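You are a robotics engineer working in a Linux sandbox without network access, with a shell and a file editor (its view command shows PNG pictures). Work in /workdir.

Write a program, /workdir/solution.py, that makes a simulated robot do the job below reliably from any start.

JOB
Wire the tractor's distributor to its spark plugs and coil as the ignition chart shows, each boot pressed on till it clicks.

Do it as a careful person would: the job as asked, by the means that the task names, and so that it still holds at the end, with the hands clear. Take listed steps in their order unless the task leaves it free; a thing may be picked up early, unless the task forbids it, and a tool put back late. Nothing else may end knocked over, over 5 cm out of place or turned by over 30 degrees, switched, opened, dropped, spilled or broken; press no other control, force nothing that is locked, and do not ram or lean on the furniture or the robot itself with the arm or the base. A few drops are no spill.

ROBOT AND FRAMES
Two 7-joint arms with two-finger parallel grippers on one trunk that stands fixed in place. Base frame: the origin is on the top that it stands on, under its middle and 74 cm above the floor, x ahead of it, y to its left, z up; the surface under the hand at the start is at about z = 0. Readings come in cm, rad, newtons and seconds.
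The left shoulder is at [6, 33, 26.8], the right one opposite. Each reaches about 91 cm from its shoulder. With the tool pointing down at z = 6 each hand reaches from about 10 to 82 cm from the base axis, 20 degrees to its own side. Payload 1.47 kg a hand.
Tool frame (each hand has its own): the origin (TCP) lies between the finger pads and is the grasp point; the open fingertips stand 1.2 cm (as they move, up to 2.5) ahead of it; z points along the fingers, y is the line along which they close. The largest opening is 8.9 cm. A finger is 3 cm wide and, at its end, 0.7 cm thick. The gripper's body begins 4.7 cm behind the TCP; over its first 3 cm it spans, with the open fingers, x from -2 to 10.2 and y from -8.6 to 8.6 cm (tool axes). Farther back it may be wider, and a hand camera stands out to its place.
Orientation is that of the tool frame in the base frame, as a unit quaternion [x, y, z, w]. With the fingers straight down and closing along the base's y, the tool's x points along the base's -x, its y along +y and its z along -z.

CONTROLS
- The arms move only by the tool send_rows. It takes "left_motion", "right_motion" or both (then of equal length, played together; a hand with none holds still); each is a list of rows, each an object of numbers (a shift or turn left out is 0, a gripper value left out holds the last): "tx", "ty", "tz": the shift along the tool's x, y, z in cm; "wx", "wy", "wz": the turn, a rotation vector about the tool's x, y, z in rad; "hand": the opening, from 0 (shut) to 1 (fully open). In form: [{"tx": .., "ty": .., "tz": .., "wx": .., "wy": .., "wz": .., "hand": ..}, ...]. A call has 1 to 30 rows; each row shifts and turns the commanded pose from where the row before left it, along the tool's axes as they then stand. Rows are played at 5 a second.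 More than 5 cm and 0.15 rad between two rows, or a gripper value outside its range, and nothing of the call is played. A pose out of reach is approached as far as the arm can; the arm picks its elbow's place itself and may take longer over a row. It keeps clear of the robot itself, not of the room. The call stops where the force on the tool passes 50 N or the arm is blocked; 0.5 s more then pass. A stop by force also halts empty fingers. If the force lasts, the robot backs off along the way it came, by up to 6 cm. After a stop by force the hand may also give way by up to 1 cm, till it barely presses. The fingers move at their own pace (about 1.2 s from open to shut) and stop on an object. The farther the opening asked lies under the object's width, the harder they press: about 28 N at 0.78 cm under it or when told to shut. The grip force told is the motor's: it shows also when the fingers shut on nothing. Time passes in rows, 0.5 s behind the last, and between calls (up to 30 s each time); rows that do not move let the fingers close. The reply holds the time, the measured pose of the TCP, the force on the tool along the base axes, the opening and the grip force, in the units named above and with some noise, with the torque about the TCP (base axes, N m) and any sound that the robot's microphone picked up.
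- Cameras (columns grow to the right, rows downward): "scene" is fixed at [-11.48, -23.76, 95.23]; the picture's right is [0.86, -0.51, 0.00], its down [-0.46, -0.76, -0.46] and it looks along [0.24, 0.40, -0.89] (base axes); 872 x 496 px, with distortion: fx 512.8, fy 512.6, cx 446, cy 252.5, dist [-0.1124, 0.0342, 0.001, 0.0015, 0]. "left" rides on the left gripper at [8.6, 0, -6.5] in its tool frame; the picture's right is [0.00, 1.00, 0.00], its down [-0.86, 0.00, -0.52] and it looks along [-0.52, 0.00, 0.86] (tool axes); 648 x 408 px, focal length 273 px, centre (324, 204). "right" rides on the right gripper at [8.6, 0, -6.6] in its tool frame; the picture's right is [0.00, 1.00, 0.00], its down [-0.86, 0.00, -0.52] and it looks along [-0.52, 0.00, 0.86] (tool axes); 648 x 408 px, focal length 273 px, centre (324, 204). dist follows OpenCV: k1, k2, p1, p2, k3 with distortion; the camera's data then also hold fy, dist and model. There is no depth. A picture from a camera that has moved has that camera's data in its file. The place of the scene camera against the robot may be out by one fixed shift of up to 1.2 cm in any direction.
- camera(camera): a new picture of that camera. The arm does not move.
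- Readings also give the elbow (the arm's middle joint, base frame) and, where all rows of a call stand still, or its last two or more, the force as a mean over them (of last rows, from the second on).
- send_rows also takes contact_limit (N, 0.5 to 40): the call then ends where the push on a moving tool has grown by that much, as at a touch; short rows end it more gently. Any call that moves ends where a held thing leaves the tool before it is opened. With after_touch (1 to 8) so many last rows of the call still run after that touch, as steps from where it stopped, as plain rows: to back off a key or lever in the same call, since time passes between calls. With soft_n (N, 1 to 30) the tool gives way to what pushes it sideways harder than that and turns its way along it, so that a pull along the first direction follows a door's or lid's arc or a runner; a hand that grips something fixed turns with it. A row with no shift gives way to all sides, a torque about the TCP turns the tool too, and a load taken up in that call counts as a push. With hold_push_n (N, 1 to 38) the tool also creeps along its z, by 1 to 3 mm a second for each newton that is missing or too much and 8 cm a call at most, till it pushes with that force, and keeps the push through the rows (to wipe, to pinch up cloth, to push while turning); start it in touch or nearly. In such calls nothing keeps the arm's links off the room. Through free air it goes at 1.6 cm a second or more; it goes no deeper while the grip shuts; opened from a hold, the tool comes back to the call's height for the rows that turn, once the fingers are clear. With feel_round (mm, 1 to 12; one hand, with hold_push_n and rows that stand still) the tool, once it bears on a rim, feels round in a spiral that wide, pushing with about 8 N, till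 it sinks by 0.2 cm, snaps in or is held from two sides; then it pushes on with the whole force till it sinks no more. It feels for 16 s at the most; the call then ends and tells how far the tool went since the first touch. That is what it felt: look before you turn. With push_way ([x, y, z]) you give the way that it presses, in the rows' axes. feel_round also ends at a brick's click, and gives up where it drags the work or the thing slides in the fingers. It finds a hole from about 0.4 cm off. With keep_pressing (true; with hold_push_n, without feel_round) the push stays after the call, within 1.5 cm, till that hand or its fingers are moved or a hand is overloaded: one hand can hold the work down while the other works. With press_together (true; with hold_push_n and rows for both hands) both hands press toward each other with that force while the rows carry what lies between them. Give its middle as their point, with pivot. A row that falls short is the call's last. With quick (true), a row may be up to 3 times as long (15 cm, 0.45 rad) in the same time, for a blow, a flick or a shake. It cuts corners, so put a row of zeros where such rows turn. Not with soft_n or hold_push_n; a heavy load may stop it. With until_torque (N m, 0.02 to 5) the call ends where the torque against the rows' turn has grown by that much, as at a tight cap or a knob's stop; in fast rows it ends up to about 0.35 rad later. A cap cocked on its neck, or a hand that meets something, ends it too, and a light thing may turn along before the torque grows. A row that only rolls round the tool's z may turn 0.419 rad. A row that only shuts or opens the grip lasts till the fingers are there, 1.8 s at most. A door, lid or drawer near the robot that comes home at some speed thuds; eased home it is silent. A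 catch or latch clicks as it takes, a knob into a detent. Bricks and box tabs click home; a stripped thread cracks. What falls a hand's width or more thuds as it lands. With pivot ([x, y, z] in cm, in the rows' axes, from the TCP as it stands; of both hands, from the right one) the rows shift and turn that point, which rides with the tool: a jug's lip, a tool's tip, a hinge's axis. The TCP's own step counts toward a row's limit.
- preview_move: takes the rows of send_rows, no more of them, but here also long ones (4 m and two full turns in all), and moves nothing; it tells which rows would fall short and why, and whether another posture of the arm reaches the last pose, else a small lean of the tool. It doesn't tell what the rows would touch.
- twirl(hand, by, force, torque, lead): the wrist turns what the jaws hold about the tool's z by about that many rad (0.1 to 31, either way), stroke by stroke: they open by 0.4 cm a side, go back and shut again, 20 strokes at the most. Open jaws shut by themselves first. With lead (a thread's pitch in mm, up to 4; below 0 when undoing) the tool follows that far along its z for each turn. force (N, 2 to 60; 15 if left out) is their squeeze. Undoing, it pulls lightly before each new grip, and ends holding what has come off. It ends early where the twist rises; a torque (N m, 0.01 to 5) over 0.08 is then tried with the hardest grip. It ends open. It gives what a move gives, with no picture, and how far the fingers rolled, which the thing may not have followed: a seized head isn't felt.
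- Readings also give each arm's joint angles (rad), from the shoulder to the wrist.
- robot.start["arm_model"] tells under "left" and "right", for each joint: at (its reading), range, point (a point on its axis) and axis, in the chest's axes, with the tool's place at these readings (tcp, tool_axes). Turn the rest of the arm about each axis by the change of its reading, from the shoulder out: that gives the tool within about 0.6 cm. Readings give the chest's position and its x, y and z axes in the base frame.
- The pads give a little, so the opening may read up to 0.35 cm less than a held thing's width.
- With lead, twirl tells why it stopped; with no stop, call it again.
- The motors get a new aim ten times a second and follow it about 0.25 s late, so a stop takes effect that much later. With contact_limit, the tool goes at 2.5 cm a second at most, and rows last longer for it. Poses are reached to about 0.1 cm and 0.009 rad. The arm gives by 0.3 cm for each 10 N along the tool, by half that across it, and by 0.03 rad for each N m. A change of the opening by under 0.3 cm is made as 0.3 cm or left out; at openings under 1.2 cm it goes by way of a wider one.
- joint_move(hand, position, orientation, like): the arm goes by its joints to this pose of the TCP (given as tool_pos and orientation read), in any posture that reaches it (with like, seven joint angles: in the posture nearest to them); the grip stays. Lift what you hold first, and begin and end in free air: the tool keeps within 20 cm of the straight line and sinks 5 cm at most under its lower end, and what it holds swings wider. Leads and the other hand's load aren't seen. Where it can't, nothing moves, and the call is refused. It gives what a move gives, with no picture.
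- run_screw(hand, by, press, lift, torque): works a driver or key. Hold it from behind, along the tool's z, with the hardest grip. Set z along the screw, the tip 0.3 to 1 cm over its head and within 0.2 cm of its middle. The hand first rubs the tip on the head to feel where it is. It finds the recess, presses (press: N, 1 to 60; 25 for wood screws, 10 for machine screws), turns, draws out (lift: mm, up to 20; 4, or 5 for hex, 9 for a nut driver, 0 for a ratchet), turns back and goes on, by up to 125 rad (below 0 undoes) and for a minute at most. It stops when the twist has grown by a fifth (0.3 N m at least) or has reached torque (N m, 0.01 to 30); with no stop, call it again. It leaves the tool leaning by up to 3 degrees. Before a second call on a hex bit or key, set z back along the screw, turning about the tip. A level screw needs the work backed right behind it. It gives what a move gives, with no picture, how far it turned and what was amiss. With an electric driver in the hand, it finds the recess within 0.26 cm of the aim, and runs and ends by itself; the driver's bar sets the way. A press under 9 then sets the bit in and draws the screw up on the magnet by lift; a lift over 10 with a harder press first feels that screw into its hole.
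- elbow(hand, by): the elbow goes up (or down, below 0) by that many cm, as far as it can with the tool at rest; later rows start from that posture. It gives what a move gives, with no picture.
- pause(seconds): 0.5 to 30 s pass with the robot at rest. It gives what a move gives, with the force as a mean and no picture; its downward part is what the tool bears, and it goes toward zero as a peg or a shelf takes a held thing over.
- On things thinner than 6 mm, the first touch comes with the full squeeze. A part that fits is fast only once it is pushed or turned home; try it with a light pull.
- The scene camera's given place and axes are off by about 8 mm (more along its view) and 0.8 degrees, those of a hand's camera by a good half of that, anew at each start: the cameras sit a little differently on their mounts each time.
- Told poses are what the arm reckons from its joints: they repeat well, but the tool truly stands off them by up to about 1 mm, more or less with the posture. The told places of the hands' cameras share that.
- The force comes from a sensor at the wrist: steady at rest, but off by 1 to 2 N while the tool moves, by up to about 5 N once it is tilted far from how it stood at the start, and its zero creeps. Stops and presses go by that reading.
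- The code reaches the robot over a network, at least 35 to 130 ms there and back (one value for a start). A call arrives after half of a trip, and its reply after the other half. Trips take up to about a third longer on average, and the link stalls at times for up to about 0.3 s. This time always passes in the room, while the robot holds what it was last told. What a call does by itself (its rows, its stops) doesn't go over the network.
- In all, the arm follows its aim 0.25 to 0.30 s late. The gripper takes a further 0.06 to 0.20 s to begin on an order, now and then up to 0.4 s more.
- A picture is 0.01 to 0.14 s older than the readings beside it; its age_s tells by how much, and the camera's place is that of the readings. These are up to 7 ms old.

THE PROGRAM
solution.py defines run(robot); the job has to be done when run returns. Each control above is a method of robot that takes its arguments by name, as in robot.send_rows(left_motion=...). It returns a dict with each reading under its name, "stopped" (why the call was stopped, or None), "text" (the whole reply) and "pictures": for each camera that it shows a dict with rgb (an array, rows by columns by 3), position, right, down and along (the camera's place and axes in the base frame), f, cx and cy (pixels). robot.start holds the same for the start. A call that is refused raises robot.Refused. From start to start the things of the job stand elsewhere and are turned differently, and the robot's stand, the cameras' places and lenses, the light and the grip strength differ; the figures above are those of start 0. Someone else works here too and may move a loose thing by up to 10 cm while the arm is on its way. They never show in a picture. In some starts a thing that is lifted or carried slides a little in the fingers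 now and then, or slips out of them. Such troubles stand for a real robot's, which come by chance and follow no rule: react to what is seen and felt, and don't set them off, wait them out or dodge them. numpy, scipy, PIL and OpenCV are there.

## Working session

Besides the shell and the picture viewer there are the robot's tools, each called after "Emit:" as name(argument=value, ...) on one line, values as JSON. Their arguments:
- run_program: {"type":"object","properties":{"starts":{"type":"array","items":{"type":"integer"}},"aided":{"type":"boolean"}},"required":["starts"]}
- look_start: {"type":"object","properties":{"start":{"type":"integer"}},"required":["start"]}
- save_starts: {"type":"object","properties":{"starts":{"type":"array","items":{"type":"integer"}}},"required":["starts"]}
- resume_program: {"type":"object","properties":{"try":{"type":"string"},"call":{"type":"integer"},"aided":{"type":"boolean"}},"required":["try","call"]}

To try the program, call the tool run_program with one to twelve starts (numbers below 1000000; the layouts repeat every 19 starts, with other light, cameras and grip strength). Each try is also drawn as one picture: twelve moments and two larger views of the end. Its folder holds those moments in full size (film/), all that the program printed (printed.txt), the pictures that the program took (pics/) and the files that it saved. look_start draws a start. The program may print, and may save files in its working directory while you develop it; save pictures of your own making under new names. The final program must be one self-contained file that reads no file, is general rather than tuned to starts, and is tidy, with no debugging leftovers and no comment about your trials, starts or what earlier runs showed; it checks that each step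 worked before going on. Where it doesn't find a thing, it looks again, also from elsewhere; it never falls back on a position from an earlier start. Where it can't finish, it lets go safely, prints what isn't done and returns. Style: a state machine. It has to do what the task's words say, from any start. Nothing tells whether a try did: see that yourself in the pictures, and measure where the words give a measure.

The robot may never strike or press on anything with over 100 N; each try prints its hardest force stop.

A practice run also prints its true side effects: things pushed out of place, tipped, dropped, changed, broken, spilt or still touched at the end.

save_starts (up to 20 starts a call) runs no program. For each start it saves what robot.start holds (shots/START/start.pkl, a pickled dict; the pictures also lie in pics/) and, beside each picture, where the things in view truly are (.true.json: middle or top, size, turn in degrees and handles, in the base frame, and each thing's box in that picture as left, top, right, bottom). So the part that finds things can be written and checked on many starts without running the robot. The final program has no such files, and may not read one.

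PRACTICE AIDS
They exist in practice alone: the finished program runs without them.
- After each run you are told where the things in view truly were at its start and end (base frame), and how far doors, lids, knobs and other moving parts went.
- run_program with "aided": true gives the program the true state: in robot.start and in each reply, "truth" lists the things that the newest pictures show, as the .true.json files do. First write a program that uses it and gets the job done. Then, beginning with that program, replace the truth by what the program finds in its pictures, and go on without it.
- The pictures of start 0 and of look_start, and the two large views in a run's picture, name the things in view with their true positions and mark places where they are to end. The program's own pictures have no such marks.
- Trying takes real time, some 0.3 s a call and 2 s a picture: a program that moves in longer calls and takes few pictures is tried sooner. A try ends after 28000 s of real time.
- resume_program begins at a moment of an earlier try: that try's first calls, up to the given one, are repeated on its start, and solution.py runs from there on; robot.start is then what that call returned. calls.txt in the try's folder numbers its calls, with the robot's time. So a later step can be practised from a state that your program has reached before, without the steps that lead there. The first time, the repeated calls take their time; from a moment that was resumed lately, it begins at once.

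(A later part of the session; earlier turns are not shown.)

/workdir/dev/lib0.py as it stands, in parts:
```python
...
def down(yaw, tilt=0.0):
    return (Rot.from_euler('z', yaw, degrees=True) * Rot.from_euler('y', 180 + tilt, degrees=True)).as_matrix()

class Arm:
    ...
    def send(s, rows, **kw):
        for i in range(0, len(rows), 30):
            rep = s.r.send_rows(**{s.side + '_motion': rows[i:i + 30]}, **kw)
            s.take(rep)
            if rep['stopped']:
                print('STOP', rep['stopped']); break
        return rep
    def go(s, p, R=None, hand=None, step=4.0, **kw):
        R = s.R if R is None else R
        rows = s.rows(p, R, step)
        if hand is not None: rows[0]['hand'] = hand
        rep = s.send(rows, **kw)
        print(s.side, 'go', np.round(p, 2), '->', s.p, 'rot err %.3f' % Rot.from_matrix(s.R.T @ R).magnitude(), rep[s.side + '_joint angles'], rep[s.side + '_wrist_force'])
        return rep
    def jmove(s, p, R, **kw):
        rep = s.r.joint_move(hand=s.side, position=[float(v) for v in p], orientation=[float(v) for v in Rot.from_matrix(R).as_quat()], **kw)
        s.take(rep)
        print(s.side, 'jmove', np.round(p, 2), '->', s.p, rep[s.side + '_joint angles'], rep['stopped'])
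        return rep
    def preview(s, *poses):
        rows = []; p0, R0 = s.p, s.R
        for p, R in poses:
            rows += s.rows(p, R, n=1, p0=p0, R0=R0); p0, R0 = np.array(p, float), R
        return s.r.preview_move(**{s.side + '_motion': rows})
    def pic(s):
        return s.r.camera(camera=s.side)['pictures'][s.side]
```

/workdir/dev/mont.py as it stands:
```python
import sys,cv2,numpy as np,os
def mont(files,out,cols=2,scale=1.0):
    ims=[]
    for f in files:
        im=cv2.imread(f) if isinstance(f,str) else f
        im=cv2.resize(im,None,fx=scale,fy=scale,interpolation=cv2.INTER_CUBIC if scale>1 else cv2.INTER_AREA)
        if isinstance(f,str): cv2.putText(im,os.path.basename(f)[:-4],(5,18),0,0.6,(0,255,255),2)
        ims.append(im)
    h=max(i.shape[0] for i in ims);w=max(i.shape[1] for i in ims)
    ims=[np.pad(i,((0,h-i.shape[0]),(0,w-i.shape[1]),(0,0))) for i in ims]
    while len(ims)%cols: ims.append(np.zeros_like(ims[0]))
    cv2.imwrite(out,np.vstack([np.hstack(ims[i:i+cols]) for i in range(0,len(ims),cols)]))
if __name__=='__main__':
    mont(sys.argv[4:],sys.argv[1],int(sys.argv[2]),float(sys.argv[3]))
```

```bash
cd /workdir; cat > dev/kin.py <<'E'
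class Kin:
    def __init__(s, start, side):
        m = start['arm_model'][side]
        s.q0 = np.array(m['at']); s.rng = np.array(m['range'])
        c = np.array([0, 0, 26.8])
        s.pt = np.array(m['point']) + c
        s.ax = np.array(m['axis']); s.ax /= np.linalg.norm(s.ax, axis=1)[:, None]
        s.tcp = np.array(m['tcp']) + c
        s.R0 = Rot.from_matrix(np.array(m['tool_axes']).T).as_matrix()
    def fk(s, q, full=False):
        R = np.eye(3); t = np.zeros(3); pts = []; axs = []
        for i in range(7):
            pts.append(R @ s.pt[i] + t); axs.append(R @ s.ax[i])
            Ri = Rot.from_rotvec(s.ax[i] * (q[i] - s.q0[i])).as_matrix()
            t = t + R @ (s.pt[i] - Ri @ s.pt[i]); R = R @ Ri
        if full: return R @ s.tcp + t, R @ s.R0, np.array(pts), np.array(axs)
        return R @ s.tcp + t, R @ s.R0
E
cat > dev/e2.py <<'E'
def code(t):
    if t.startswith('every row'): return '#'
    if 'another posture' in t: return 'o'
    return '.'
def run(robot):
    L, R = Arm(robot, 'left'), Arm(robot, 'right')
    KL = Kin(robot.start, 'left')
    q = [-2.7, 0.4, 0, 1.5, 0, 1.24, 0]
    p, Rm = KL.fk(q)
    L.jmove(p, Rm, like=q)
    R.go([20, 10, 26], down(-90), hand=0.3)
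    R.go([18, 10, 24], down(-179))
    R.r.camera(camera='scene')
    T = dict(T1=(4.7, 22.9), T3=(9.8, 22.9), T2=(4.7, 17.8), T4=(9.8, 17.8), TC=(7.3, 20.3), CO=(9, 3.6), P1=(20.1, 32.8), P2=(20.1, 24.3))
    yaws = list(range(-270, 90, 30))
    for k, (x, y) in T.items():
        print(k, yaws)
        for tilt in (-25, -12, 0, 15, 30):
            line = ''
            for yaw in yaws:
                t = R.preview(([18, 10, 24], down((yaw - 179) / 2, tilt / 2)), ([16, 10, 22], down(yaw, tilt)), ([x, y, 17], down(yaw, tilt)), ([x, y, 12], down(yaw, tilt)))['text']
                line += code(t)
                print('   ', k, yaw, tilt, t, file=open('log_prev.txt', 'a'))
            print('%4d' % tilt, line)
E
cat dev/lib0.py dev/kin.py dev/e2.py > solution.py
```

```text
(no output)
```

Emit:
run_program(starts=[0], aided=true)

```text
start 0: the program ran to its end; ended at 41 s after 484 calls; force stops 0; side effects: none; picture: runs/003_start0/film.png
truly, at the start (base frame, cm): orange ignition lead middle [17.5, 59.0, 1.5]; orange lead boot middle [2.0, 59.0, 2.7], turned 0.0 degrees; orange lead boot middle [33.0, 59.0, 2.7], turned 180.0 degrees; orange ignition lead middle [17.5, 53.0, 1.5]; orange lead boot middle [2.0, 53.0, 2.7], turned 0.0 degrees; orange lead boot middle [33.0, 53.0, 2.7], turned 180.0 degrees; orange ignition lead middle [17.5, 47.0, 1.5]; orange lead boot middle [2.0, 47.0, 2.7], turned 0.0 degrees; orange lead boot middle [33.0, 47.0, 2.7], turned 180.0 degrees; orange ignition lead middle [17.5, -10.0, 1.5]; orange lead boot middle [2.0, -10.0, 2.7], turned 0.0 degrees; orange lead boot middle [33.0, -10.0, 2.7], turned -180.0 degrees; blue ignition lead middle [17.5, -16.0, 1.5]; blue lead boot middle [2.0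, -16.0, 2.7], turned 0.0 degrees; blue lead boot middle [33.0, -16.0, 2.7], turned -180.0 degrees; ignition chart middle [51.2, 26.6, 13.3], turned -80.0 degrees
truly, at the end (base frame, cm): orange ignition lead middle [17.5, 59.0, 1.5]; orange lead boot middle [2.0, 59.0, 2.7], turned 0.0 degrees; orange lead boot middle [33.0, 59.0, 2.7], turned 180.0 degrees; orange ignition lead middle [17.5, 53.0, 1.5]; orange lead boot middle [2.0, 53.0, 2.7], turned 0.0 degrees; orange lead boot middle [33.0, 53.0, 2.7], turned 180.0 degrees; orange ignition lead middle [17.5, 47.0, 1.5]; orange lead boot middle [2.0, 47.0, 2.7], turned 0.0 degrees; orange lead boot middle [33.0, 47.0, 2.7], turned 180.0 degrees; orange ignition lead middle [17.5, -10.0, 1.5]; orange lead boot middle [2.0, -10.0, 2.7], turned 0.0 degrees; blue ignition lead middle [17.5, -16.0, 1.5]; blue lead boot middle [2.0, -16.0, 2.7], turned 0.0 degrees; ignition chart middle [51.2, 26.6, 13.3], turned -80.0 degrees
left jmove [-47.17  58.13  23.34] -> [-47.2   58.1   23.33] [-2.644, 0.4, -0.072, 1.501, 0.033, 1.239, -0.019] None
right go [20 10 26] -> [19.96  9.97 26.06] rot err 0.004 [0.902, -0.082, 0.342, 2.033, 0.033, 1.187, -0.339] [-0.5, 0.3, -0.1]
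right go [18 10 24] -> [18.07 10.05 24.07] rot err 0.008 [0.841, -0.094, 0.443, 2.1, 0.04, 1.124, 1.243] [0.2, -0.1, 0.2]
T1 [-270, -240, -210, -180, -150, -120, -90, -60, -30, 0, 30, 60]
 -25 ##........##
 -12 ............
   0 ............
  15 ............
  30 ............
T3 [-270, -240, -210, -180, -150, -120, -90, -60, -30, 0, 30, 60]
 -25 ###........#
 -12 ooo........o
   0 ............
  15 .....#......
  30 .....o......
T2 [-270, -240, -210, -180, -150, -120, -90, -60, -30, 0, 30, 60]
 -25 o###....####
 -12 #####..#####
   0 #####..#####
  15 .####oo####.
  30 ..#########.
T4 [-270, -240, -210, -180, -150, -120, -90, -60, -30, 0, 30, 60]
 -25 #####...####
 -12 ######..####
   0 ######..####
  15 ..####oo####
  30 ...########.
TC [-270, -240, -210, -180, -150, -120, -90, -60, -30, 0, 30, 60]
 -25 ####......##
 -12 ###o......##
   0 oo#.o...#.#o
  15 ....#o..#o..
  30 ....##oo##..
CO [-270, -240, -210, -180, -150, -120, -90, -60, -30, 0, 30, 60]
 -25 ##########.#
 -12 ##########.#
   0 ############
  15 ############
  30 ###..#######
P1 [-270, -240, -210, -180, -150, -120, -90, -60, -30, 0, 30, 60]
 -25 ####........
 -12 #####......#
   0 #######o...#
  15 .....##o..o.
  30 ......####..
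P2 [-270, -240, -210, -180, -150, -120, -90, -60, -30, 0, 30, 60]
 -25 #######...##
 -12 #######o.###
   0 ########.###
  15 ############
  30 ....#######.
```

```bash
cd /workdir; ls runs/003_start0; grep -h "T1" runs/003_start0/log_prev.txt | cut -c1-330 | sed -n '1,36p'
```

```text
calls.txt
film
film.png
log_prev.txt
pics
printed.txt
solution.py
    T1 -270 -25 every row is in reach
    T1 -240 -25 every row is in reach
    T1 -210 -25 right hand would fall short: row 3, 4 (row 3: the arm would meet the other arm; short by 0.6 cm and 0.0 rad; no clear posture reaches the last pose from here; it does with the tool turned by [0.209, -0.122, -0.105] rad about the base axes)
    T1 -180 -25 right hand would fall short: row 3, 4 (row 3: the arm would meet the other arm; short by 3.1 cm and 0.0 rad; no clear posture reaches the last pose from here; it does with the tool turned by [0.471, 0.0, -0.227] rad about the base axes)
    T1 -150 -25 right hand would fall short: row 3, 4 (row 3: the arm would meet the other arm; short by 5.0 cm and 0.0 rad; no clear posture reaches the last pose from here; it does with the tool turned by [0.471, -0.157, -0.157] rad about the base axes)
    T1 -120 -25 right hand would fall short: row 3, 4 (row 3: the arm would meet the other arm; short by 7.5 cm and 0.0 rad; no clear posture reaches the last pose from here)
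    T1 -90 -25 right hand would fall short: row 3, 4 (row 3: the arm would meet the other arm; short by 11.2 cm and 0.0 rad; no clear posture reaches the last pose from here)
    T1 -60 -25 right hand would fall short: row 3, 4 (row 3: the arm would meet the other arm; short by 12.4 cm and 0.0 rad; no clear posture reaches the last pose from here; it does with the tool turned by [0.489, -0.105, 0.157] rad about the base axes)
    T1 -30 -25 right hand would fall short: row 3, 4 (row 3: the arm would meet the other arm; short by 6.7 cm and 0.0 rad; no clear posture reaches the last pose from here; it does with the tool turned by [0.419, -0.244, 0.227] rad about the base axes)
    T1 0 -25 right hand would fall short: row 3, 4 (row 3: the arm would meet the other arm; short by 2.7 cm and 0.0 rad; no clear posture reaches the last pose from here)
    T1 30 -25 every row is in reach
    T1 60 -25 every row is in reach
    T1 -270 -12 right hand would fall short: row 3, 4 (row 3: the arm would meet the other arm; short by 2.1 cm and 0.0 rad; no clear posture reaches the last pose from here; it does with the tool turned by [0.192, 0.175, 0.035] rad about the base axes)
    T1 -240 -12 right hand would fall short: row 3, 4 (row 3: the arm would meet the other arm; short by 2.4 cm and 0.0 rad; no clear posture reaches the last pose from here; it does with the tool turned by [0.122, -0.227, -0.052] rad about the base axes)
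    T1 -210 -12 right hand would fall short: row 3, 4 (row 3: the arm would meet the other arm; short by 2.1 cm and 0.0 rad; no clear posture reaches the last pose from here; it does with the tool turned by [0.244, 0.07, -0.035] rad about the base axes)
    T1 -180 -12 right hand would fall short: row 3, 4 (row 3: the arm would meet the other arm; short by 3.6 cm and 0.0 rad; no clear posture reaches the last pose from here; it does with the tool turned by [0.506, 0.0, -0.105] rad about the base axes)
    T1 -150 -12 right hand would fall short: row 3, 4 (row 3: the arm would meet the other arm; short by 4.9 cm and 0.0 rad; no clear posture reaches the last pose from here; it does with the tool turned by [0.436, 0.262, -0.105] rad about the base axes)
    T1 -120 -12 right hand would fall short: row 3, 4 (row 3: the arm would meet the other arm; short by 5.4 cm and 0.0 rad; no clear posture reaches the last pose from here)
    T1 -90 -12 right hand would fall short: row 3, 4 (row 3: the arm would meet the other arm; short by 11.6 cm and 0.0 rad; no clear posture reaches the last pose from here)
    T1 -60 -12 right hand would fall short: row 3, 4 (row 3: the arm would meet the other arm; short by 12.6 cm and 0.0 rad; no clear posture reaches the last pose from here; it does with the tool turned by [0.506, -0.122, 0.07] rad about the base axes)
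    T1 -30 -12 right hand would fall short: row 3, 4 (row 3: the arm would meet the other arm; short by 5.4 cm and 0.0 rad; no clear posture reaches the last pose from here; it does with the tool turned by [0.506, 0.14, 0.07] rad about the base axes)
    T1 0 -12 right hand would fall short: row 3, 4 (row 3: the arm would meet the other arm; short by 3.6 cm and 0.0 rad; no clear posture reaches the last pose from here; it does with the tool turned by [0.506, 0.0, 0.105] rad about the base axes)
    T1 30 -12 right hand would fall short: row 3, 4 (row 3: the arm would meet the other arm; short by 1.3 cm and 0.0 rad; no clear posture reaches the last pose from here; it does with the tool turned by [0.227, 0.122, 0.052] rad about the base axes)
    T1 60 -12 right hand would fall short: row 3, 4 (row 3: the arm would meet the other arm; short by 2.5 cm and 0.0 rad; no clear posture reaches the last pose from here; it does with the tool turned by [0.122, 0.227, 0.052] rad about the base axes)
    T1 -270 0 right hand would fall short: row 3, 4 (row 3: the arm would meet the other arm; short by 4.6 cm and 0.0 rad; no clear posture reaches the last pose from here; it does with the tool turned by [0.262, 0.0, 0.0] rad about the base axes)
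    T1 -240 0 right hand would fall short: row 3, 4 (row 3: the arm would meet the other arm; short by 4.7 cm and 0.0 rad; no clear posture reaches the last pose from here; it does with the tool turned by [0.122, -0.227, 0.0] rad about the base axes)
    T1 -210 0 right hand would fall short: row 3, 4 (row 3: the arm would meet the other arm; short by 3.6 cm and 0.0 rad; no clear posture reaches the last pose from here; it does with the tool turned by [0.454, -0.262, 0.0] rad about the base axes)
    T1 -180 0 right hand would fall short: row 3, 4 (row 3: the arm would meet the other arm; short by 3.8 cm and 0.0 rad; no clear posture reaches the last pose from here; it does with the tool turned by [0.524, 0.0, 0.0] rad about the base axes)
    T1 -150 0 right hand would fall short: row 3, 4 (row 3: the arm would meet the other arm; short by 4.3 cm and 0.0 rad; no clear posture reaches the last pose from here; it does with the tool turned by [0.227, 0.122, 0.0] rad about the base axes)
    T1 -120 0 right hand would fall short: row 3, 4 (row 3: the arm would meet the other arm; short by 5.2 cm and 0.0 rad; no clear posture reaches the last pose from here)
    T1 -90 0 right hand would fall short: row 3, 4 (row 3: the arm would meet the other arm; short by 10.2 cm and 0.0 rad; no clear posture reaches the last pose from here)
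    T1 -60 0 right hand would fall short: row 3, 4 (row 3: the arm would meet the other arm; short by 10.6 cm and 0.0 rad; no clear posture reaches the last pose from here; it does with the tool turned by [0.122, -0.227, 0.0] rad about the base axes)
    T1 -30 0 right hand would fall short: row 3, 4 (row 3: the arm would meet the other arm; short by 4.2 cm and 0.0 rad; no clear posture reaches the last pose from here; it does with the tool turned by [0.506, 0.14, 0.0] rad about the base axes)
    T1 0 0 right hand would fall short: row 3, 4 (row 3: the arm would meet the other arm; short by 3.9 cm and 0.0 rad; no clear posture reaches the last pose from here; it does with the tool turned by [0.524, 0.0, 0.0] rad about the base axes)
    T1 30 0 right hand would fall short: row 3, 4 (row 3: the arm would meet the other arm; short by 3.8 cm and 0.0 rad; no clear posture reaches the last pose from here; it does with the tool turned by [0.227, 0.122, 0.0] rad about the base axes)
    T1 60 0 right hand would fall short: row 3, 4 (row 3: the arm would meet the other arm; short by 4.2 cm and 0.0 rad; no clear posture reaches the last pose from here; it does with the tool turned by [0.262, 0.454, 0.0] rad about the base axes)
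```

```bash
cd /workdir; cat > dev/e3.py <<'E'
def code(t):
    if t.startswith('every row'): return '#'
    if 'another posture' in t: return 'o'
    return '.'
def run(robot):
    L, R = Arm(robot, 'left'), Arm(robot, 'right')
    R.go([40, -10, 40], down(0), hand=0.3)
    R.go([30, -45, 30], down(-30), hand=0.3)
    L.go([25, 65, 36], down(0), hand=0.3)
    L.go([30, 50, 30], down(-90))
    L.go([30, 40, 28], down(-120))
    R.r.camera(camera='scene')
    T = dict(T1=(4.7, 22.9,13), T3=(9.8, 22.9,13), T2=(4.7, 17.8,13), P1=(20.1, 32.8,13), P2=(20.1, 24.3,13), P3=(20.1,15.7,13), N47=(2,47,4), N53=(2,53,4), N59=(2,59,4))
    yaws = list(range(-270, 90, 30))
    for k, (x, y, z) in T.items():
        print(k, yaws)
        for tilt in (-25, 0, 25):
            line = ''
            for yaw in yaws:
                az = math.atan2(y - 33, x - 6)
                poses = [([6 + 27 * math.cos(az * f), 33 + 27 * math.sin(az * f), 22], down(-120 + (yaw + 120) * f, tilt * f)) for f in (0.33, 0.66, 1)]
                t = L.preview(*poses, ([x, y, z], down(yaw, tilt)))['text']
                line += code(t)
                print('   ', k, yaw, tilt, t, file=open('log_prev.txt', 'a'))
            print('%4d' % tilt, line)
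E
cat dev/lib0.py dev/kin.py dev/e3.py > solution.py
```

```text
(no output)
```

Emit:
run_program(starts=[0])

```text
start 0: the program ran to its end; ended at 34 s after 330 calls; force stops 0; side effects: none; picture: runs/004_start0/film.png
truly, at the start (base frame, cm): orange ignition lead middle [17.5, 59.0, 1.5]; orange lead boot middle [2.0, 59.0, 2.7], turned 0.0 degrees; orange lead boot middle [33.0, 59.0, 2.7], turned 180.0 degrees; orange ignition lead middle [17.5, 53.0, 1.5]; orange lead boot middle [2.0, 53.0, 2.7], turned 0.0 degrees; orange lead boot middle [33.0, 53.0, 2.7], turned 180.0 degrees; orange ignition lead middle [17.5, 47.0, 1.5]; orange lead boot middle [2.0, 47.0, 2.7], turned 0.0 degrees; orange lead boot middle [33.0, 47.0, 2.7], turned 180.0 degrees; orange ignition lead middle [17.5, -10.0, 1.5]; orange lead boot middle [2.0, -10.0, 2.7], turned 0.0 degrees; orange lead boot middle [33.0, -10.0, 2.7], turned -180.0 degrees; blue ignition lead middle [17.5, -16.0, 1.5]; blue lead boot middle [2.0, -16.0, 2.7], turned 0.0 degrees; blue lead boot middle [33.0, -16.0, 2.7], turned -180.0 degrees; ignition chart middle [51.2, 26.6, 13.3], turned -80.0 degrees
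truly, at the end (base frame, cm): orange ignition lead middle [17.5, 59.0, 1.5]; orange lead boot middle [2.0, 59.0, 2.7], turned 0.0 degrees; orange lead boot middle [33.0, 59.0, 2.7], turned 180.0 degrees; orange ignition lead middle [17.5, 53.0, 1.5]; orange lead boot middle [2.0, 53.0, 2.7], turned 0.0 degrees; orange lead boot middle [33.0, 53.0, 2.7], turned 180.0 degrees; orange ignition lead middle [17.5, 47.0, 1.5]; orange lead boot middle [2.0, 47.0, 2.7], turned 0.0 degrees; orange lead boot middle [33.0, 47.0, 2.7], turned 180.0 degrees; orange ignition lead middle [17.5, -10.0, 1.5]; orange lead boot middle [2.0, -10.0, 2.7], turned 0.0 degrees; orange lead boot middle [33.0, -10.0, 2.7], turned -180.0 degrees; blue ignition lead middle [17.5, -16.0, 1.5]; blue lead boot middle [2.0, -16.0, 2.7], turned 0.0 degrees; blue lead boot middle [33.0, -16.0, 2.7], turned -180.0 degrees; ignition chart middle [51.2, 26.6, 13.3], turned -80.0 degrees
right go [ 40 -10  40] -> [39.95 -9.93 40.02] rot err 0.003 [0.637, -0.202, -0.033, 1.763, -0.009, 1.581, -2.536] [-0.1, 0.1, -0.3]
right go [ 30 -45  30] -> [ 30.04 -45.1   29.94] rot err 0.006 [0.248, -0.859, -0.483, 2.433, -0.353, 1.51, -2.677] [0.1, 0.3, -0.1]
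left go [25 65 36] -> [24.93 65.02 36.  ] rot err 0.002 [-1.326, -0.365, 0.23, 2.016, 0.082, 1.484, 2.026] [-0.1, 0.0, -0.2]
left go [30 50 30] -> [30.02 50.02 29.99] rot err 0.006 [-0.883, -0.658, 0.197, 2.398, 0.126, 1.389, 0.82] [-0.1, 0.3, -0.4]
left go [30 40 28] -> [29.93 39.92 28.  ] rot err 0.007 [-0.627, -0.84, 0.244, 2.543, 0.18, 1.431, 0.559] [-0.2, 0.3, -0.3]
T1 [-270, -240, -210, -180, -150, -120, -90, -60, -30, 0, 30, 60]
 -25 ##........oo
   0 ............
  25 ............
T3 [-270, -240, -210, -180, -150, -120, -90, -60, -30, 0, 30, 60]
 -25 ####.......o
   0 ............
  25 .....o...o..
T2 [-270, -240, -210, -180, -150, -120, -90, -60, -30, 0, 30, 60]
 -25 ####o...oooo
   0 #####..ooooo
  25 ..##o##ooo..
P1 [-270, -240, -210, -180, -150, -120, -90, -60, -30, 0, 30, 60]
 -25 #######o...o
   0 ########..oo
  25 #....#####oo
P2 [-270, -240, -210, -180, -150, -120, -90, -60, -30, 0, 30, 60]
 -25 ######o..ooo
   0 ########.ooo
  25 o..o#####ooo
P3 [-270, -240, -210, -180, -150, -120, -90, -60, -30, 0, 30, 60]
 -25 #######ooooo
   0 ##########oo
  25 #oo#######oo
N47 [-270, -240, -210, -180, -150, -120, -90, -60, -30, 0, 30, 60]
 -25 ...o######o.
   0 ..oooooooooo
  25 ####o....o##
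N53 [-270, -240, -210, -180, -150, -120, -90, -60, -30, 0, 30, 60]
 -25 ..o########o
   0 ############
  25 #####o..o###
N59 [-270, -240, -210, -180, -150, -120, -90, -60, -30, 0, 30, 60]
 -25 o###########
   0 ############
  25 ######o#####
```

```bash
cd /workdir; cat > dev/e4.py <<'E'
def boots(rep):
    return [(t['centre'], t.get('yaw'), t.get('tilt')) for t in rep.get('truth', []) if 'boot' in t['name'] and t['centre'][1] < 40]
def st(A, rep, tag=''):
    s = A.side
    print(tag, rep['time'], rep[s + '_tool_pos'], 'F', rep[s + '_wrist_force'], 'T', rep[s + '_wrist_torque'], 'w', rep[s + '_width'], rep[s + '_gripper_force'], rep['stopped'], [l for l in rep['text'].split('\n') if not l.startswith(('left_', 'right_', 'chest', 'time', 'right joints', 'left joints', 'truth'))], {k: v for k, v in rep.items() if 'sound' in k})
def run(robot):
    L, R = Arm(robot, 'left'), Arm(robot, 'right')
    R.go([33, -5, 30], down(-90), hand=0.45)
    R.go([33, -10, 14], down(-179.9))
    R.go([33, -10, 9], down(-180)); R.pic()
    R.go([33, -10, 4.6], down(-180), step=1); R.pic()
    rep = R.send([dict(hand=0.0)]); st(R, rep, 'shut'); R.pic()
    for i in range(12):
        rep = R.send([dict(tz=-0.25)]); st(R, rep, 'pull')
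    rep = robot.camera(camera='right'); print(type(rep['truth']), boots(rep))
    R.go([33, -10, 18], down(-180)); R.pic()
    rep = R.go([20.1, 7.1, 18], down(-150)); R.pic(); st(R, rep)
    rep = R.go([20.1, 7.1, 17], down(-120)); R.pic(); st(R, rep)
    rep = robot.camera(camera='scene'); print(boots(rep))
    for i in range(25):
        rep = R.send([dict(tz=0.2)]); st(R, rep, 'push')
        if i % 5 == 0: R.pic()
        if rep['right_wrist_force'][2] > 38 or rep['right_wrist_force'][2] < -38 or rep['stopped']: break
    rep = robot.camera(camera='right'); print(boots(rep))
    rep = R.send([dict(hand=0.45)]); st(R, rep, 'open')
    R.go(R.p + [0, 0, 8]); 
    rep = robot.camera(camera='right'); print(boots(rep))
    rep = robot.camera(camera='scene'); print(rep['truth'])
E
cat dev/lib0.py dev/kin.py dev/e4.py > solution.py
```

```text
(no output)
```

Emit:
run_program(starts=[0], aided=true)

```text
start 0: the program ran to its end; ended at 49 s after 63 calls; force stops 0; side effects: none; picture: runs/005_start0/film.png
truly, at the start (base frame, cm): orange ignition lead middle [17.5, 59.0, 1.5]; orange lead boot middle [2.0, 59.0, 2.7], turned 0.0 degrees; orange lead boot middle [33.0, 59.0, 2.7], turned 180.0 degrees; orange ignition lead middle [17.5, 53.0, 1.5]; orange lead boot middle [2.0, 53.0, 2.7], turned 0.0 degrees; orange lead boot middle [33.0, 53.0, 2.7], turned 180.0 degrees; orange ignition lead middle [17.5, 47.0, 1.5]; orange lead boot middle [2.0, 47.0, 2.7], turned 0.0 degrees; orange lead boot middle [33.0, 47.0, 2.7], turned 180.0 degrees; orange ignition lead middle [17.5, -10.0, 1.5]; orange lead boot middle [2.0, -10.0, 2.7], turned 0.0 degrees; orange lead boot middle [33.0, -10.0, 2.7], turned -180.0 degrees; blue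 ignition lead middle [17.5, -16.0, 1.5]; blue lead boot middle [2.0, -16.0, 2.7], turned 0.0 degrees; blue lead boot middle [33.0, -16.0, 2.7], turned -180.0 degrees; ignition chart middle [51.2, 26.6, 13.3], turned -80.0 degrees
truly, at the end (base frame, cm): orange ignition lead middle [17.5, 59.0, 1.5]; orange lead boot middle [2.0, 59.0, 2.7], turned 0.0 degrees; orange lead boot middle [33.0, 59.0, 2.7], turned 180.0 degrees; orange ignition lead middle [17.5, 53.0, 1.5]; orange lead boot middle [2.0, 53.0, 2.7], turned 0.0 degrees; orange lead boot middle [33.0, 53.0, 2.7], turned 180.0 degrees; orange ignition lead middle [17.5, 47.0, 1.5]; orange lead boot middle [2.0, 47.0, 2.7], turned 0.0 degrees; orange lead boot middle [33.0, 47.0, 2.7], turned 180.0 degrees; orange ignition lead middle [12.7, -1.1, 3.7]; orange lead boot middle [1.8, -9.9, 2.8], turned 40.0 degrees; orange lead boot middle [20.5, 7.7, 10.3], turned -119.0 degrees; blue ignition lead middle [17.5, -16.0, 1.5]; blue lead boot middle [2.0, -16.0, 2.7], turned 0.0 degrees; blue lead boot middle [33.0, -16.0, 2.7], turned -180.0 degrees; ignition chart middle [51.2, 26.6, 13.3], turned -80.0 degrees
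0.013 [0.637, -0.138, 0.572, 2.255, 0.096, 0.998, 0.113] [0.7, -0.3, -0.6]
[([1.8, -9.9, 2.8], 40.0, 9), ([20.5, 7.7, 10.3], -119.0, 33), ([2.0, -16.0, 2.7], 0.0, 0), ([33.0, -16.0, 2.7], -180.0, 0)]
[{'name': 'orange ignition lead', 'centre': [17.5, 59.0, 1.5], 'corners': [[25.9, 63.1, 1.2], [3.4, 59.0, 3.7], [8.5, 55.5, 1.5], [31.6, 59.0, 3.7]], 'top_z': 3.7}, {'name': 'orange lead boot', 'centre': [2.0, 59.0, 2.7], 'size': [2.8, 1.8, 3.7], 'yaw': 0.0, 'tilt': 0, 'foot_top_z': [0.8, 4.5]}, {'name': 'orange lead boot', 'centre': [33.0, 59.0, 2.7], 'size': [2.8, 1.8, 3.7], 'yaw': 180.0, 'tilt': 0, 'foot_top_z': [0.8, 4.5]}, {'name': 'orange ignition lead', 'centre': [17.5, 53.0, 1.5], 'corners': [[25.9, 57.1, 1.2], [3.4, 53.0, 3.7], [8.5, 49.5, 1.5], [31.6, 53.0, 3.7]], 'top_z': 3.7}, {'name': 'orange lead boot', 'centre': [2.0, 53.0, 2.7], 'size': [2.8, 1.8, 3.7], 'yaw': 0.0, 'tilt': 0, 'foot_top_z': [0.8, 4.5]}, {'name': 'orange lead boot', 'centre': [33.0, 53.0, 2.7], 'size': [2.8, 1.8, 3.7], 'yaw': 180.0, 'tilt': 0, 'foot_top_z': [0.8, 4.5]}, {'name': 'orange ignition lead', 'centre': [17.5, 47.0, 1.5], 'corners': [[25.9, 51.1, 1.2], [3.4, 47.0, 3.7], [8.5, 43.5, 1.5], [31.6, 47.0, 3.7]], 'top_z': 3.7}, {'name': 'orange lead boot', 'centre': [2.0, 47.0, 2.7], 'size': [2.8, 1.8, 3.7], 'yaw': 0.0, 'tilt': 0, 'foot_top_z': [0.8, 4.5]}, {'name': 'orange lead boot', 'centre': [33.0, 47.0, 2.7], 'size': [2.8, 1.8, 3.7], 'yaw': 180.0, 'tilt': 0, 'foot_top_z': [0.8, 4.5]}, {'name': 'orange ignition lead', 'centre': [12.7, -1.1, 3.7], 'corners': [[19.6, 6.3, 10.5], [4.6, -2.5, 1.4], [2.7, -9.1, 4.1], [20.8, 0.9, 5.6]], 'top_z': 10.5}, {'name': 'orange lead boot', 'centre': [1.8, -9.9, 2.8], 'size': [2.8, 1.8, 3.7], 'yaw': 40.0, 'tilt': 9, 'foot_top_z': [0.8, 4.9]}, {'name': 'orange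 lead boot', 'centre': [20.5, 7.7, 10.3], 'size': [2.8, 1.8, 3.7], 'yaw': -119.0, 'tilt': 33, 'foot_top_z': [7.9, 12.7]}, {'name': 'blue ignition lead', 'centre': [17.5, -16.0, 1.5], 'corners': [[9.1, -11.9, 1.2], [3.4, -16.0, 3.7], [25.9, -19.9, 1.2], [31.6, -16.0, 3.7]], 'top_z': 3.7}, {'name': 'blue lead boot', 'centre': [2.0, -16.0, 2.7], 'size': [2.8, 1.8, 3.7], 'yaw': 0.0, 'tilt': 0, 'foot_top_z': [0.8, 4.5]}, {'name': 'blue lead boot', 'centre': [33.0, -16.0, 2.7], 'size': [2.8, 1.8, 3.7], 'yaw': -180.0, 'tilt': 0, 'foot_top_z': [0.8, 4.5]}, {'name': 'ignition chart', 'centre': [51.2, 26.6, 13.3], 'size': [42.0, 19.3, 26.5], 'yaw': -80.0, 'tilt': 0, 'foot_top_z': [0.0, 26.5]}]
```

```bash
cd /workdir; cut -c1-250 runs/005_start0/printed.txt | head -60; ls runs/005_start0/pics/*.png; P=runs/005_start0/pics; python3 dev/mont.py v/a.png 3 0.95 $(ls $P/*right.png | tail -n +2 | head -12)
```

```text
right go [33 -5 30] -> [32.92 -5.01 29.97] rot err 0.003 [0.641, -0.312, 0.145, 2.15, 0.044, 1.299, -0.805] [0.0, -0.1, 0.1]
right go [ 33 -10  14] -> [33.03 -9.94 13.97] rot err 0.008 [0.387, -0.267, 0.316, 2.578, 0.117, 0.824, 0.607] [0.0, 0.4, -0.3]
right go [ 33 -10   9] -> [ 32.94 -10.02   8.98] rot err 0.007 [0.372, -0.143, 0.344, 2.637, 0.073, 0.644, 0.658] [-0.3, -0.2, -0.4]
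right go [ 33.  -10.    4.6] -> [33.1  -9.97  4.63] rot err 0.007 [0.358, -0.002, 0.349, 2.665, 0.0, 0.473, 0.71] [0.1, 0.3, 0.0]
shut 10.8 [33.1, -9.97, 4.62] F [0.2, 0.1, 0.0] T [-0.02, 0.02, 0.0] w 1.77 28.2 None [] {}
pull 11.7 [33.07, -9.97, 4.82] F [0.1, 0.4, -0.5] T [-0.06, 0.0, 0.0] w 1.77 27.9 None [] {}
pull 12.5 [33.04, -10.0, 5.09] F [0.3, 0.1, -0.2] T [-0.01, 0.04, -0.01] w 1.77 28.0 None [] {}
pull 13.3 [33.09, -9.92, 5.35] F [0.2, -0.3, 0.1] T [-0.06, 0.0, -0.01] w 1.77 27.9 None [] {}
pull 14.1 [33.07, -9.94, 5.56] F [-0.3, -0.1, -0.7] T [0.03, -0.06, -0.02] w 1.77 28.0 None [] {}
pull 14.9 [33.07, -9.95, 5.88] F [-0.1, 0.4, -0.4] T [-0.06, -0.03, -0.01] w 1.77 28.0 None [] {}
pull 15.7 [33.06, -9.96, 6.09] F [0.1, 0.3, -0.1] T [-0.03, 0.01, 0.0] w 1.77 27.5 None [] {}
pull 16.5 [33.05, -9.97, 6.33] F [-0.2, 0.1, -0.3] T [-0.02, -0.03, -0.01] w 1.77 27.7 None [] {}
pull 17.3 [33.07, -9.96, 6.63] F [-0.1, -0.1, -0.4] T [0.03, -0.04, -0.01] w 1.77 27.6 None [] {}
pull 18.1 [33.06, -9.96, 6.85] F [0.0, 0.0, -0.4] T [0.0, -0.02, 0.0] w 1.77 28.1 None [] {}
pull 18.9 [33.07, -9.97, 7.07] F [0.0, 0.2, -0.7] T [-0.03, -0.01, 0.0] w 1.77 27.9 None [] {}
pull 19.7 [33.05, -9.97, 7.4] F [-0.6, 0.0, -0.6] T [-0.01, -0.1, -0.01] w 1.77 27.3 None [] {}
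pull 20.5 [33.07, -9.97, 7.59] F [0.0, 0.1, -0.6] T [-0.02, -0.02, -0.01] w 1.77 28.1 None [] {}
<class 'list'> [([2.0, -10.0, 2.7], -1.0, 1), ([33.0, -10.0, 5.6], -180.0, 0), ([2.0, -16.0, 2.7], 0.0, 0), ([33.0, -16.0, 2.7], -180.0, 0)]
right go [ 33 -10  18] -> [ 32.97 -10.01  18.03] rot err 0.003 [0.382, -0.347, 0.309, 2.515, 0.126, 0.963, 0.604] [-0.3, 0.6, -0.7]
right go [20.1  7.1 18. ] -> [20.1   7.12 18.07] rot err 0.005 [0.614, -0.108, 0.607, 2.281, 0.073, 0.953, 0.649] [0.1, 0.0, -0.4]
 23.9 [20.1, 7.12, 18.07] F [0.1, 0.0, -0.4] T [0.01, -0.06, 0.02] w 1.77 27.5 None [] {}
right go [20.1  7.1 17. ] -> [20.19  7.05 16.94] rot err 0.009 [0.641, -0.093, 0.578, 2.306, 0.07, 0.913, 0.136] [0.2, 0.4, -0.5]
 25.6 [20.19, 7.05, 16.94] F [0.2, 0.4, -0.5] T [-0.02, -0.01, 0.0] w 1.77 28.4 None [] {}
[([1.6, -9.8, 2.9], 36.0, 12), ([20.1, 7.0, 15.0], -120.0, 0), ([2.0, -16.0, 2.7], 0.0, 0), ([33.0, -16.0, 2.7], -180.0, 0)]
push 26.5 [20.19, 7.09, 16.75] F [0.7, 0.3, -0.5] T [-0.01, 0.05, 0.0] w 1.77 27.1 None [] {}
push 27.4 [20.21, 7.08, 16.62] F [0.5, 0.0, -0.2] T [0.05, 0.04, 0.0] w 1.77 27.8 None [] {}
push 28.2 [20.2, 7.07, 16.39] F [0.3, 0.3, -0.7] T [0.0, 0.01, 0.0] w 1.77 28.1 None [] {}
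push 29.0 [20.21, 7.07, 16.18] F [0.2, 0.4, -0.7] T [-0.01, -0.03, 0.0] w 1.77 28.0 None [] {}
push 29.8 [20.22, 7.09, 15.95] F [0.2, 0.4, -0.4] T [-0.02, -0.01, 0.01] w 1.77 27.6 None [] {}
push 30.6 [20.21, 7.12, 15.84] F [0.1, 0.0, -0.5] T [0.04, -0.03, 0.0] w 1.77 27.6 None [] {}
push 31.5 [20.17, 7.06, 15.63] F [0.1, 0.5, -0.3] T [-0.03, -0.02, 0.01] w 1.77 27.4 None [] {}
push 32.3 [20.18, 7.05, 15.4] F [-0.1, 0.1, -0.4] T [0.02, -0.07, 0.0] w 1.77 27.9 None [] {}
push 33.1 [20.16, 7.07, 15.17] F [0.6, 0.3, -0.4] T [-0.01, 0.04, 0.0] w 1.77 27.7 None [] {}
push 33.9 [20.19, 7.06, 14.97] F [0.4, 0.3, -1.0] T [-0.01, 0.01, 0.0] w 1.77 27.8 None [] {}
push 34.7 [20.2, 7.1, 14.74] F [0.4, 0.2, -0.5] T [0.01, 0.0, 0.0] w 1.77 27.9 None [] {}
push 35.6 [20.22, 7.1, 14.63] F [0.3, 0.2, -0.3] T [0.02, -0.01, 0.01] w 1.77 28.0 None [] {}
push 36.4 [20.21, 7.1, 14.37] F [0.2, 0.2, -0.5] T [0.02, -0.01, 0.0] w 1.77 27.5 None [] {}
push 37.2 [20.2, 7.09, 14.17] F [0.2, 0.6, -0.7] T [-0.04, -0.03, 0.0] w 1.77 28.0 None [] {}
push 38.0 [20.16, 7.15, 14.01] F [0.7, 0.1, 0.1] T [0.02, 0.0, 0.0] w 1.77 27.7 None [] {}
push 38.8 [20.16, 7.16, 14.01] F [-0.2, -1.6, 4.5] T [-0.07, 0.04, -0.01] w 1.77 28.2 None [] {}
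push 39.7 [20.22, 7.26, 13.76] F [0.1, 3.3, 2.7] T [0.03, -0.01, 0.01] w 1.77 27.9 None [] {}
push 40.5 [20.22, 7.29, 13.6] F [1.1, 2.5, 2.7] T [0.09, -0.06, 0.01] w 1.77 27.7 None [] {}
push 41.3 [20.22, 7.34, 13.48] F [1.3, 3.3, 3.5] T [0.11, -0.09, 0.02] w 1.77 28.1 None [] {}
push 42.1 [20.24, 7.36, 13.31] F [0.3, 3.9, 3.6] T [0.06, -0.05, 0.02] w 1.77 27.8 None [] {}
push 42.9 [20.29, 7.41, 13.15] F [1.0, 4.3, 4.5] T [0.18, -0.04, 0.01] w 1.77 27.2 None [] {}
push 43.7 [20.28, 7.44, 12.96] F [1.5, 5.4, 2.7] T [0.14, -0.03, 0.02] w 1.77 28.0 None [] {}
push 44.5 [20.3, 7.42, 12.72] F [0.9, 5.5, 2.4] T [0.12, -0.1, 0.01] w 1.77 27.7 None [] {}
push 45.4 [20.27, 7.46, 12.46] F [1.0, 5.3, 2.6] T [0.1, -0.04, 0.02] w 1.77 27.8 None [] {}
push 46.2 [20.29, 7.44, 12.34] F [0.9, 5.3, 2.2] T [0.09, -0.07, 0.01] w 1.77 28.2 None [] {}
[([1.6, -9.8, 2.9], 46.0, 12), ([20.2, 7.4, 10.4], -120.0, 1), ([2.0, -16.0, 2.7], 0.0, 0), ([33.0, -16.0, 2.7], -180.0, 0)]
open 48.1 [20.29, 7.44, 12.32] F [-0.1, 0.4, -0.3] T [-0.06, -0.02, -0.01] w 3.97 0.0 None [] {}
right go [20.29  7.44 20.32] -> [20.16  7.17 19.92] rot err 0.013 [0.637, -0.138, 0.572, 2.255, 0.096, 0.998, 0.113] [0.7, -0.3, -0.6]
[([1.8, -9.9, 2.8], 40.0, 9), ([20.5, 7.7, 10.3], -119.0, 33), ([2.0, -16.0, 2.7], 0.0, 0), ([33.0, -16.0, 2.7], -180.0, 0)]
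[{'name': 'orange ignition lead', 'centre': [17.5, 59.0, 1.5], 'corners': [[25.9, 63.1, 1.2], [3.4, 59.0, 3.7], [8.5, 55.5, 1.5], [31.6, 59.0, 3.7]], 'top_z': 3.7}, {'name': 'orange lead boot', 'centre': [2.0, 59.0, 2.7], 'size': [2.8, 1.8, 3.7], 'ya
runs/005_start0/pics/000_left.png
runs/005_start0/pics/000_right.png
runs/005_start0/pics/000_scene.png
runs/005_start0/pics/005_right.png
runs/005_start0/pics/007_right.png
runs/005_start0/pics/009_right.png
runs/005_start0/pics/024_right.png
runs/005_start0/pics/026_right.png
runs/005_start0/pics/029_right.png
runs/005_start0/pics/031_right.png
runs/005_start0/pics/032_scene.png
runs/005_start0/pics/034_right.png
runs/005_start0/pics/040_right.png
runs/005_start0/pics/047_right.png
runs/005_start0/pics/054_right.png
runs/005_start0/pics/061_right.png
runs/005_start0/pics/066_right.png
runs/005_start0/pics/070_right.png
runs/005_start0/pics/071_scene.png
```

View /workdir/v/a.png

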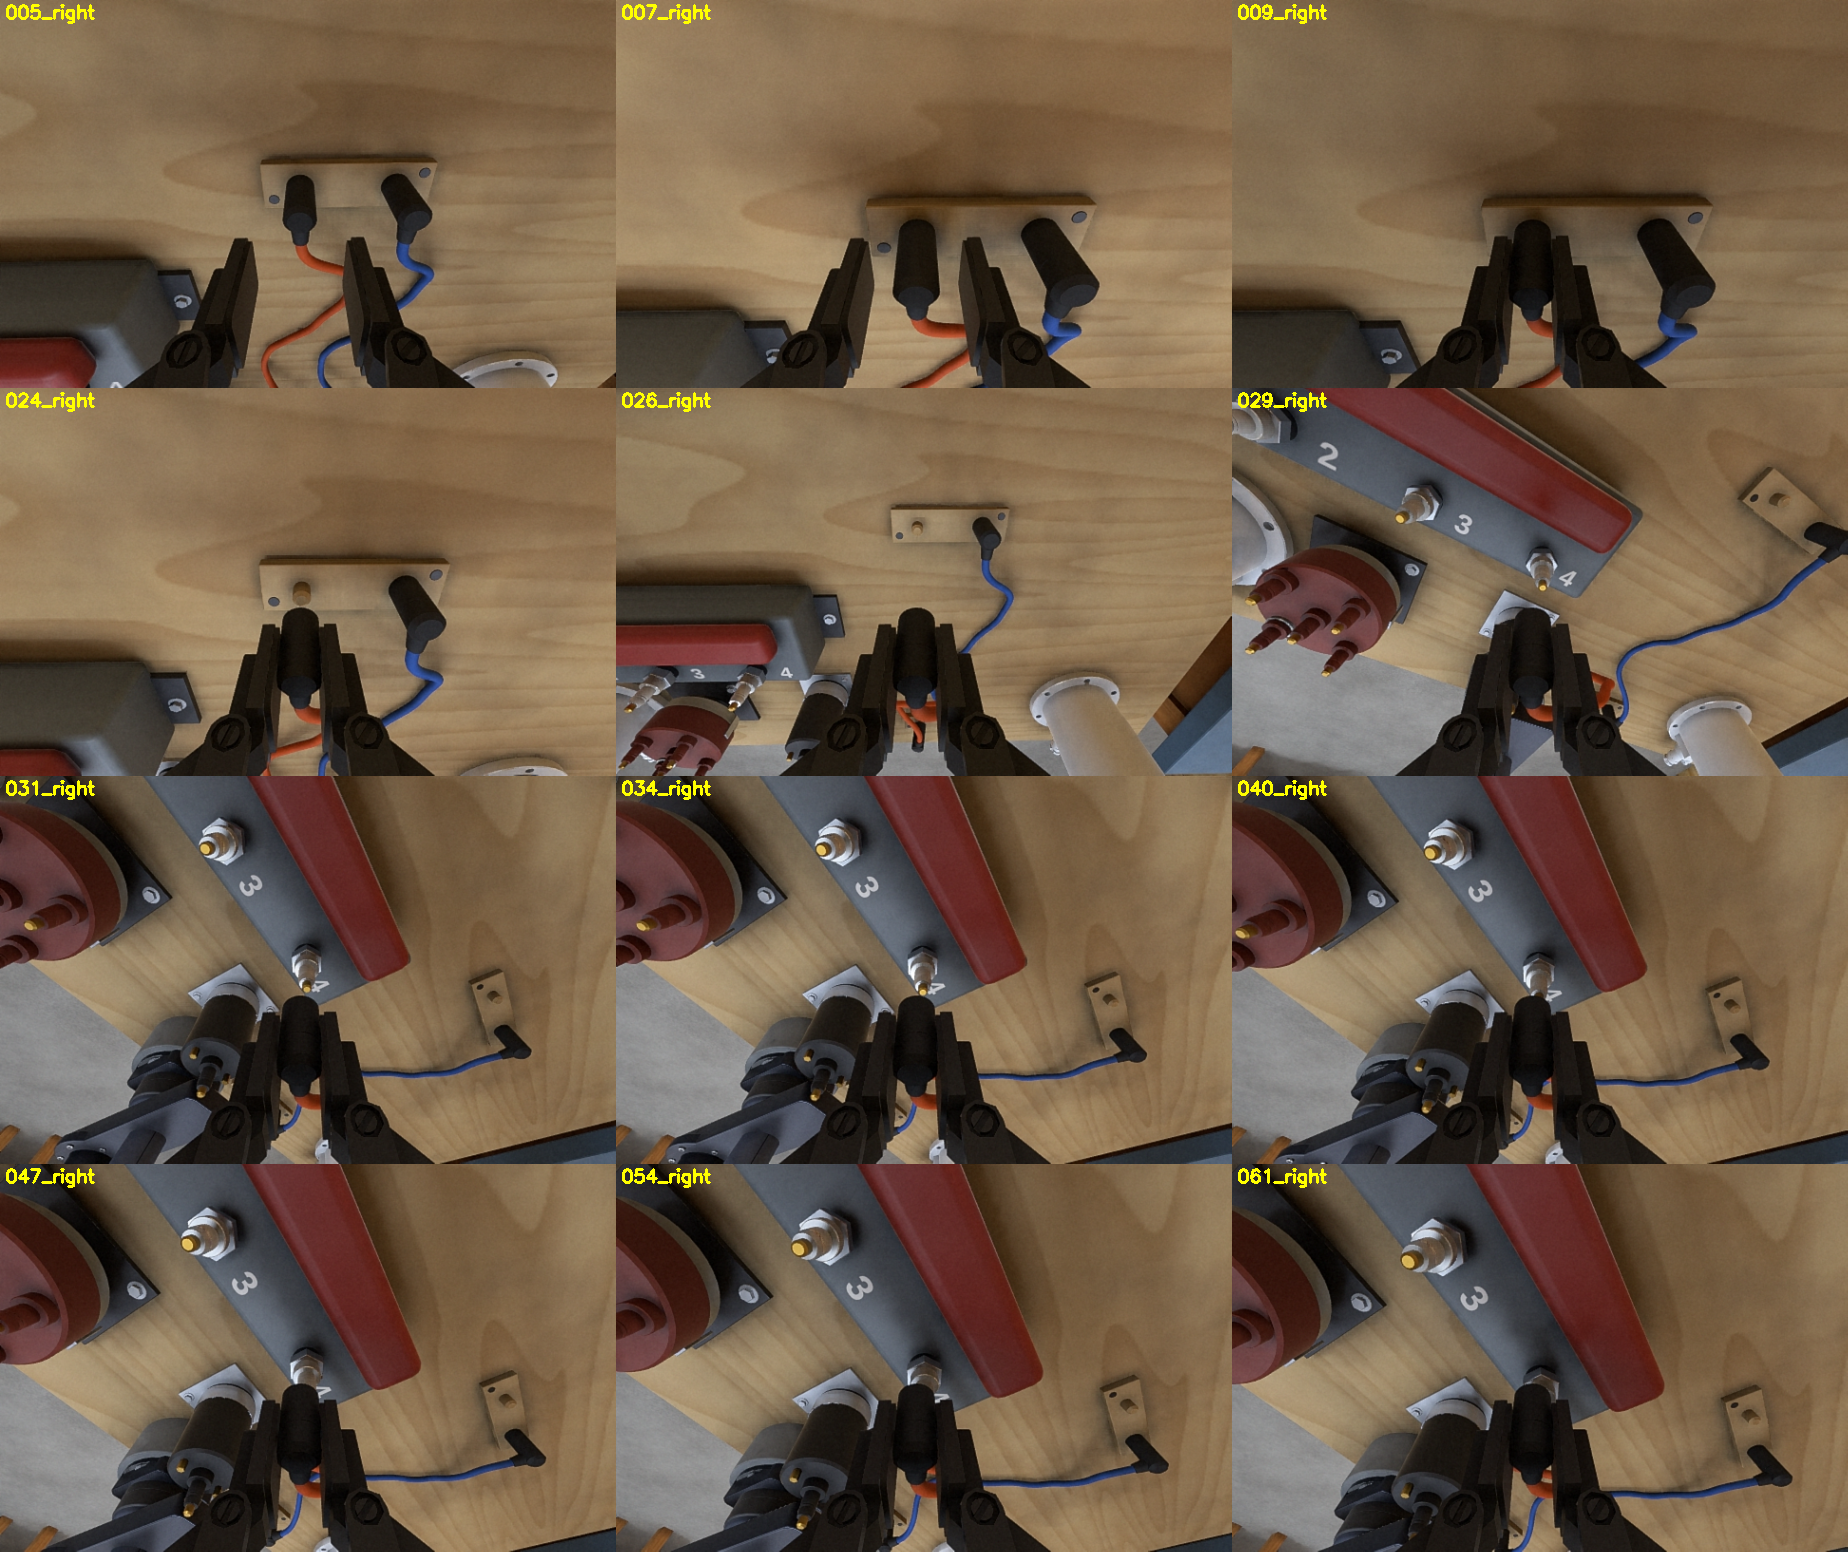

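```bash
cd /workdir; python3 - <<'E'
import cv2,sys
sys.path.insert(0,'dev')
from mont import mont
P='runs/005_start0/pics/'
a=[cv2.resize(cv2.imread(P+f)[200:470,380:700],None,fx=2.5,fy=2.5,interpolation=cv2.INTER_CUBIC) for f in('032_scene.png','071_scene.png')]
b=[cv2.resize(cv2.imread(P+f)[100:370,160:480],None,fx=2.5,fy=2.5,interpolation=cv2.INTER_CUBIC) for f in('066_right.png','070_right.png')]
mont(a+b,'v/a.png',2,1.0)
E
```

```text
(no output)
```

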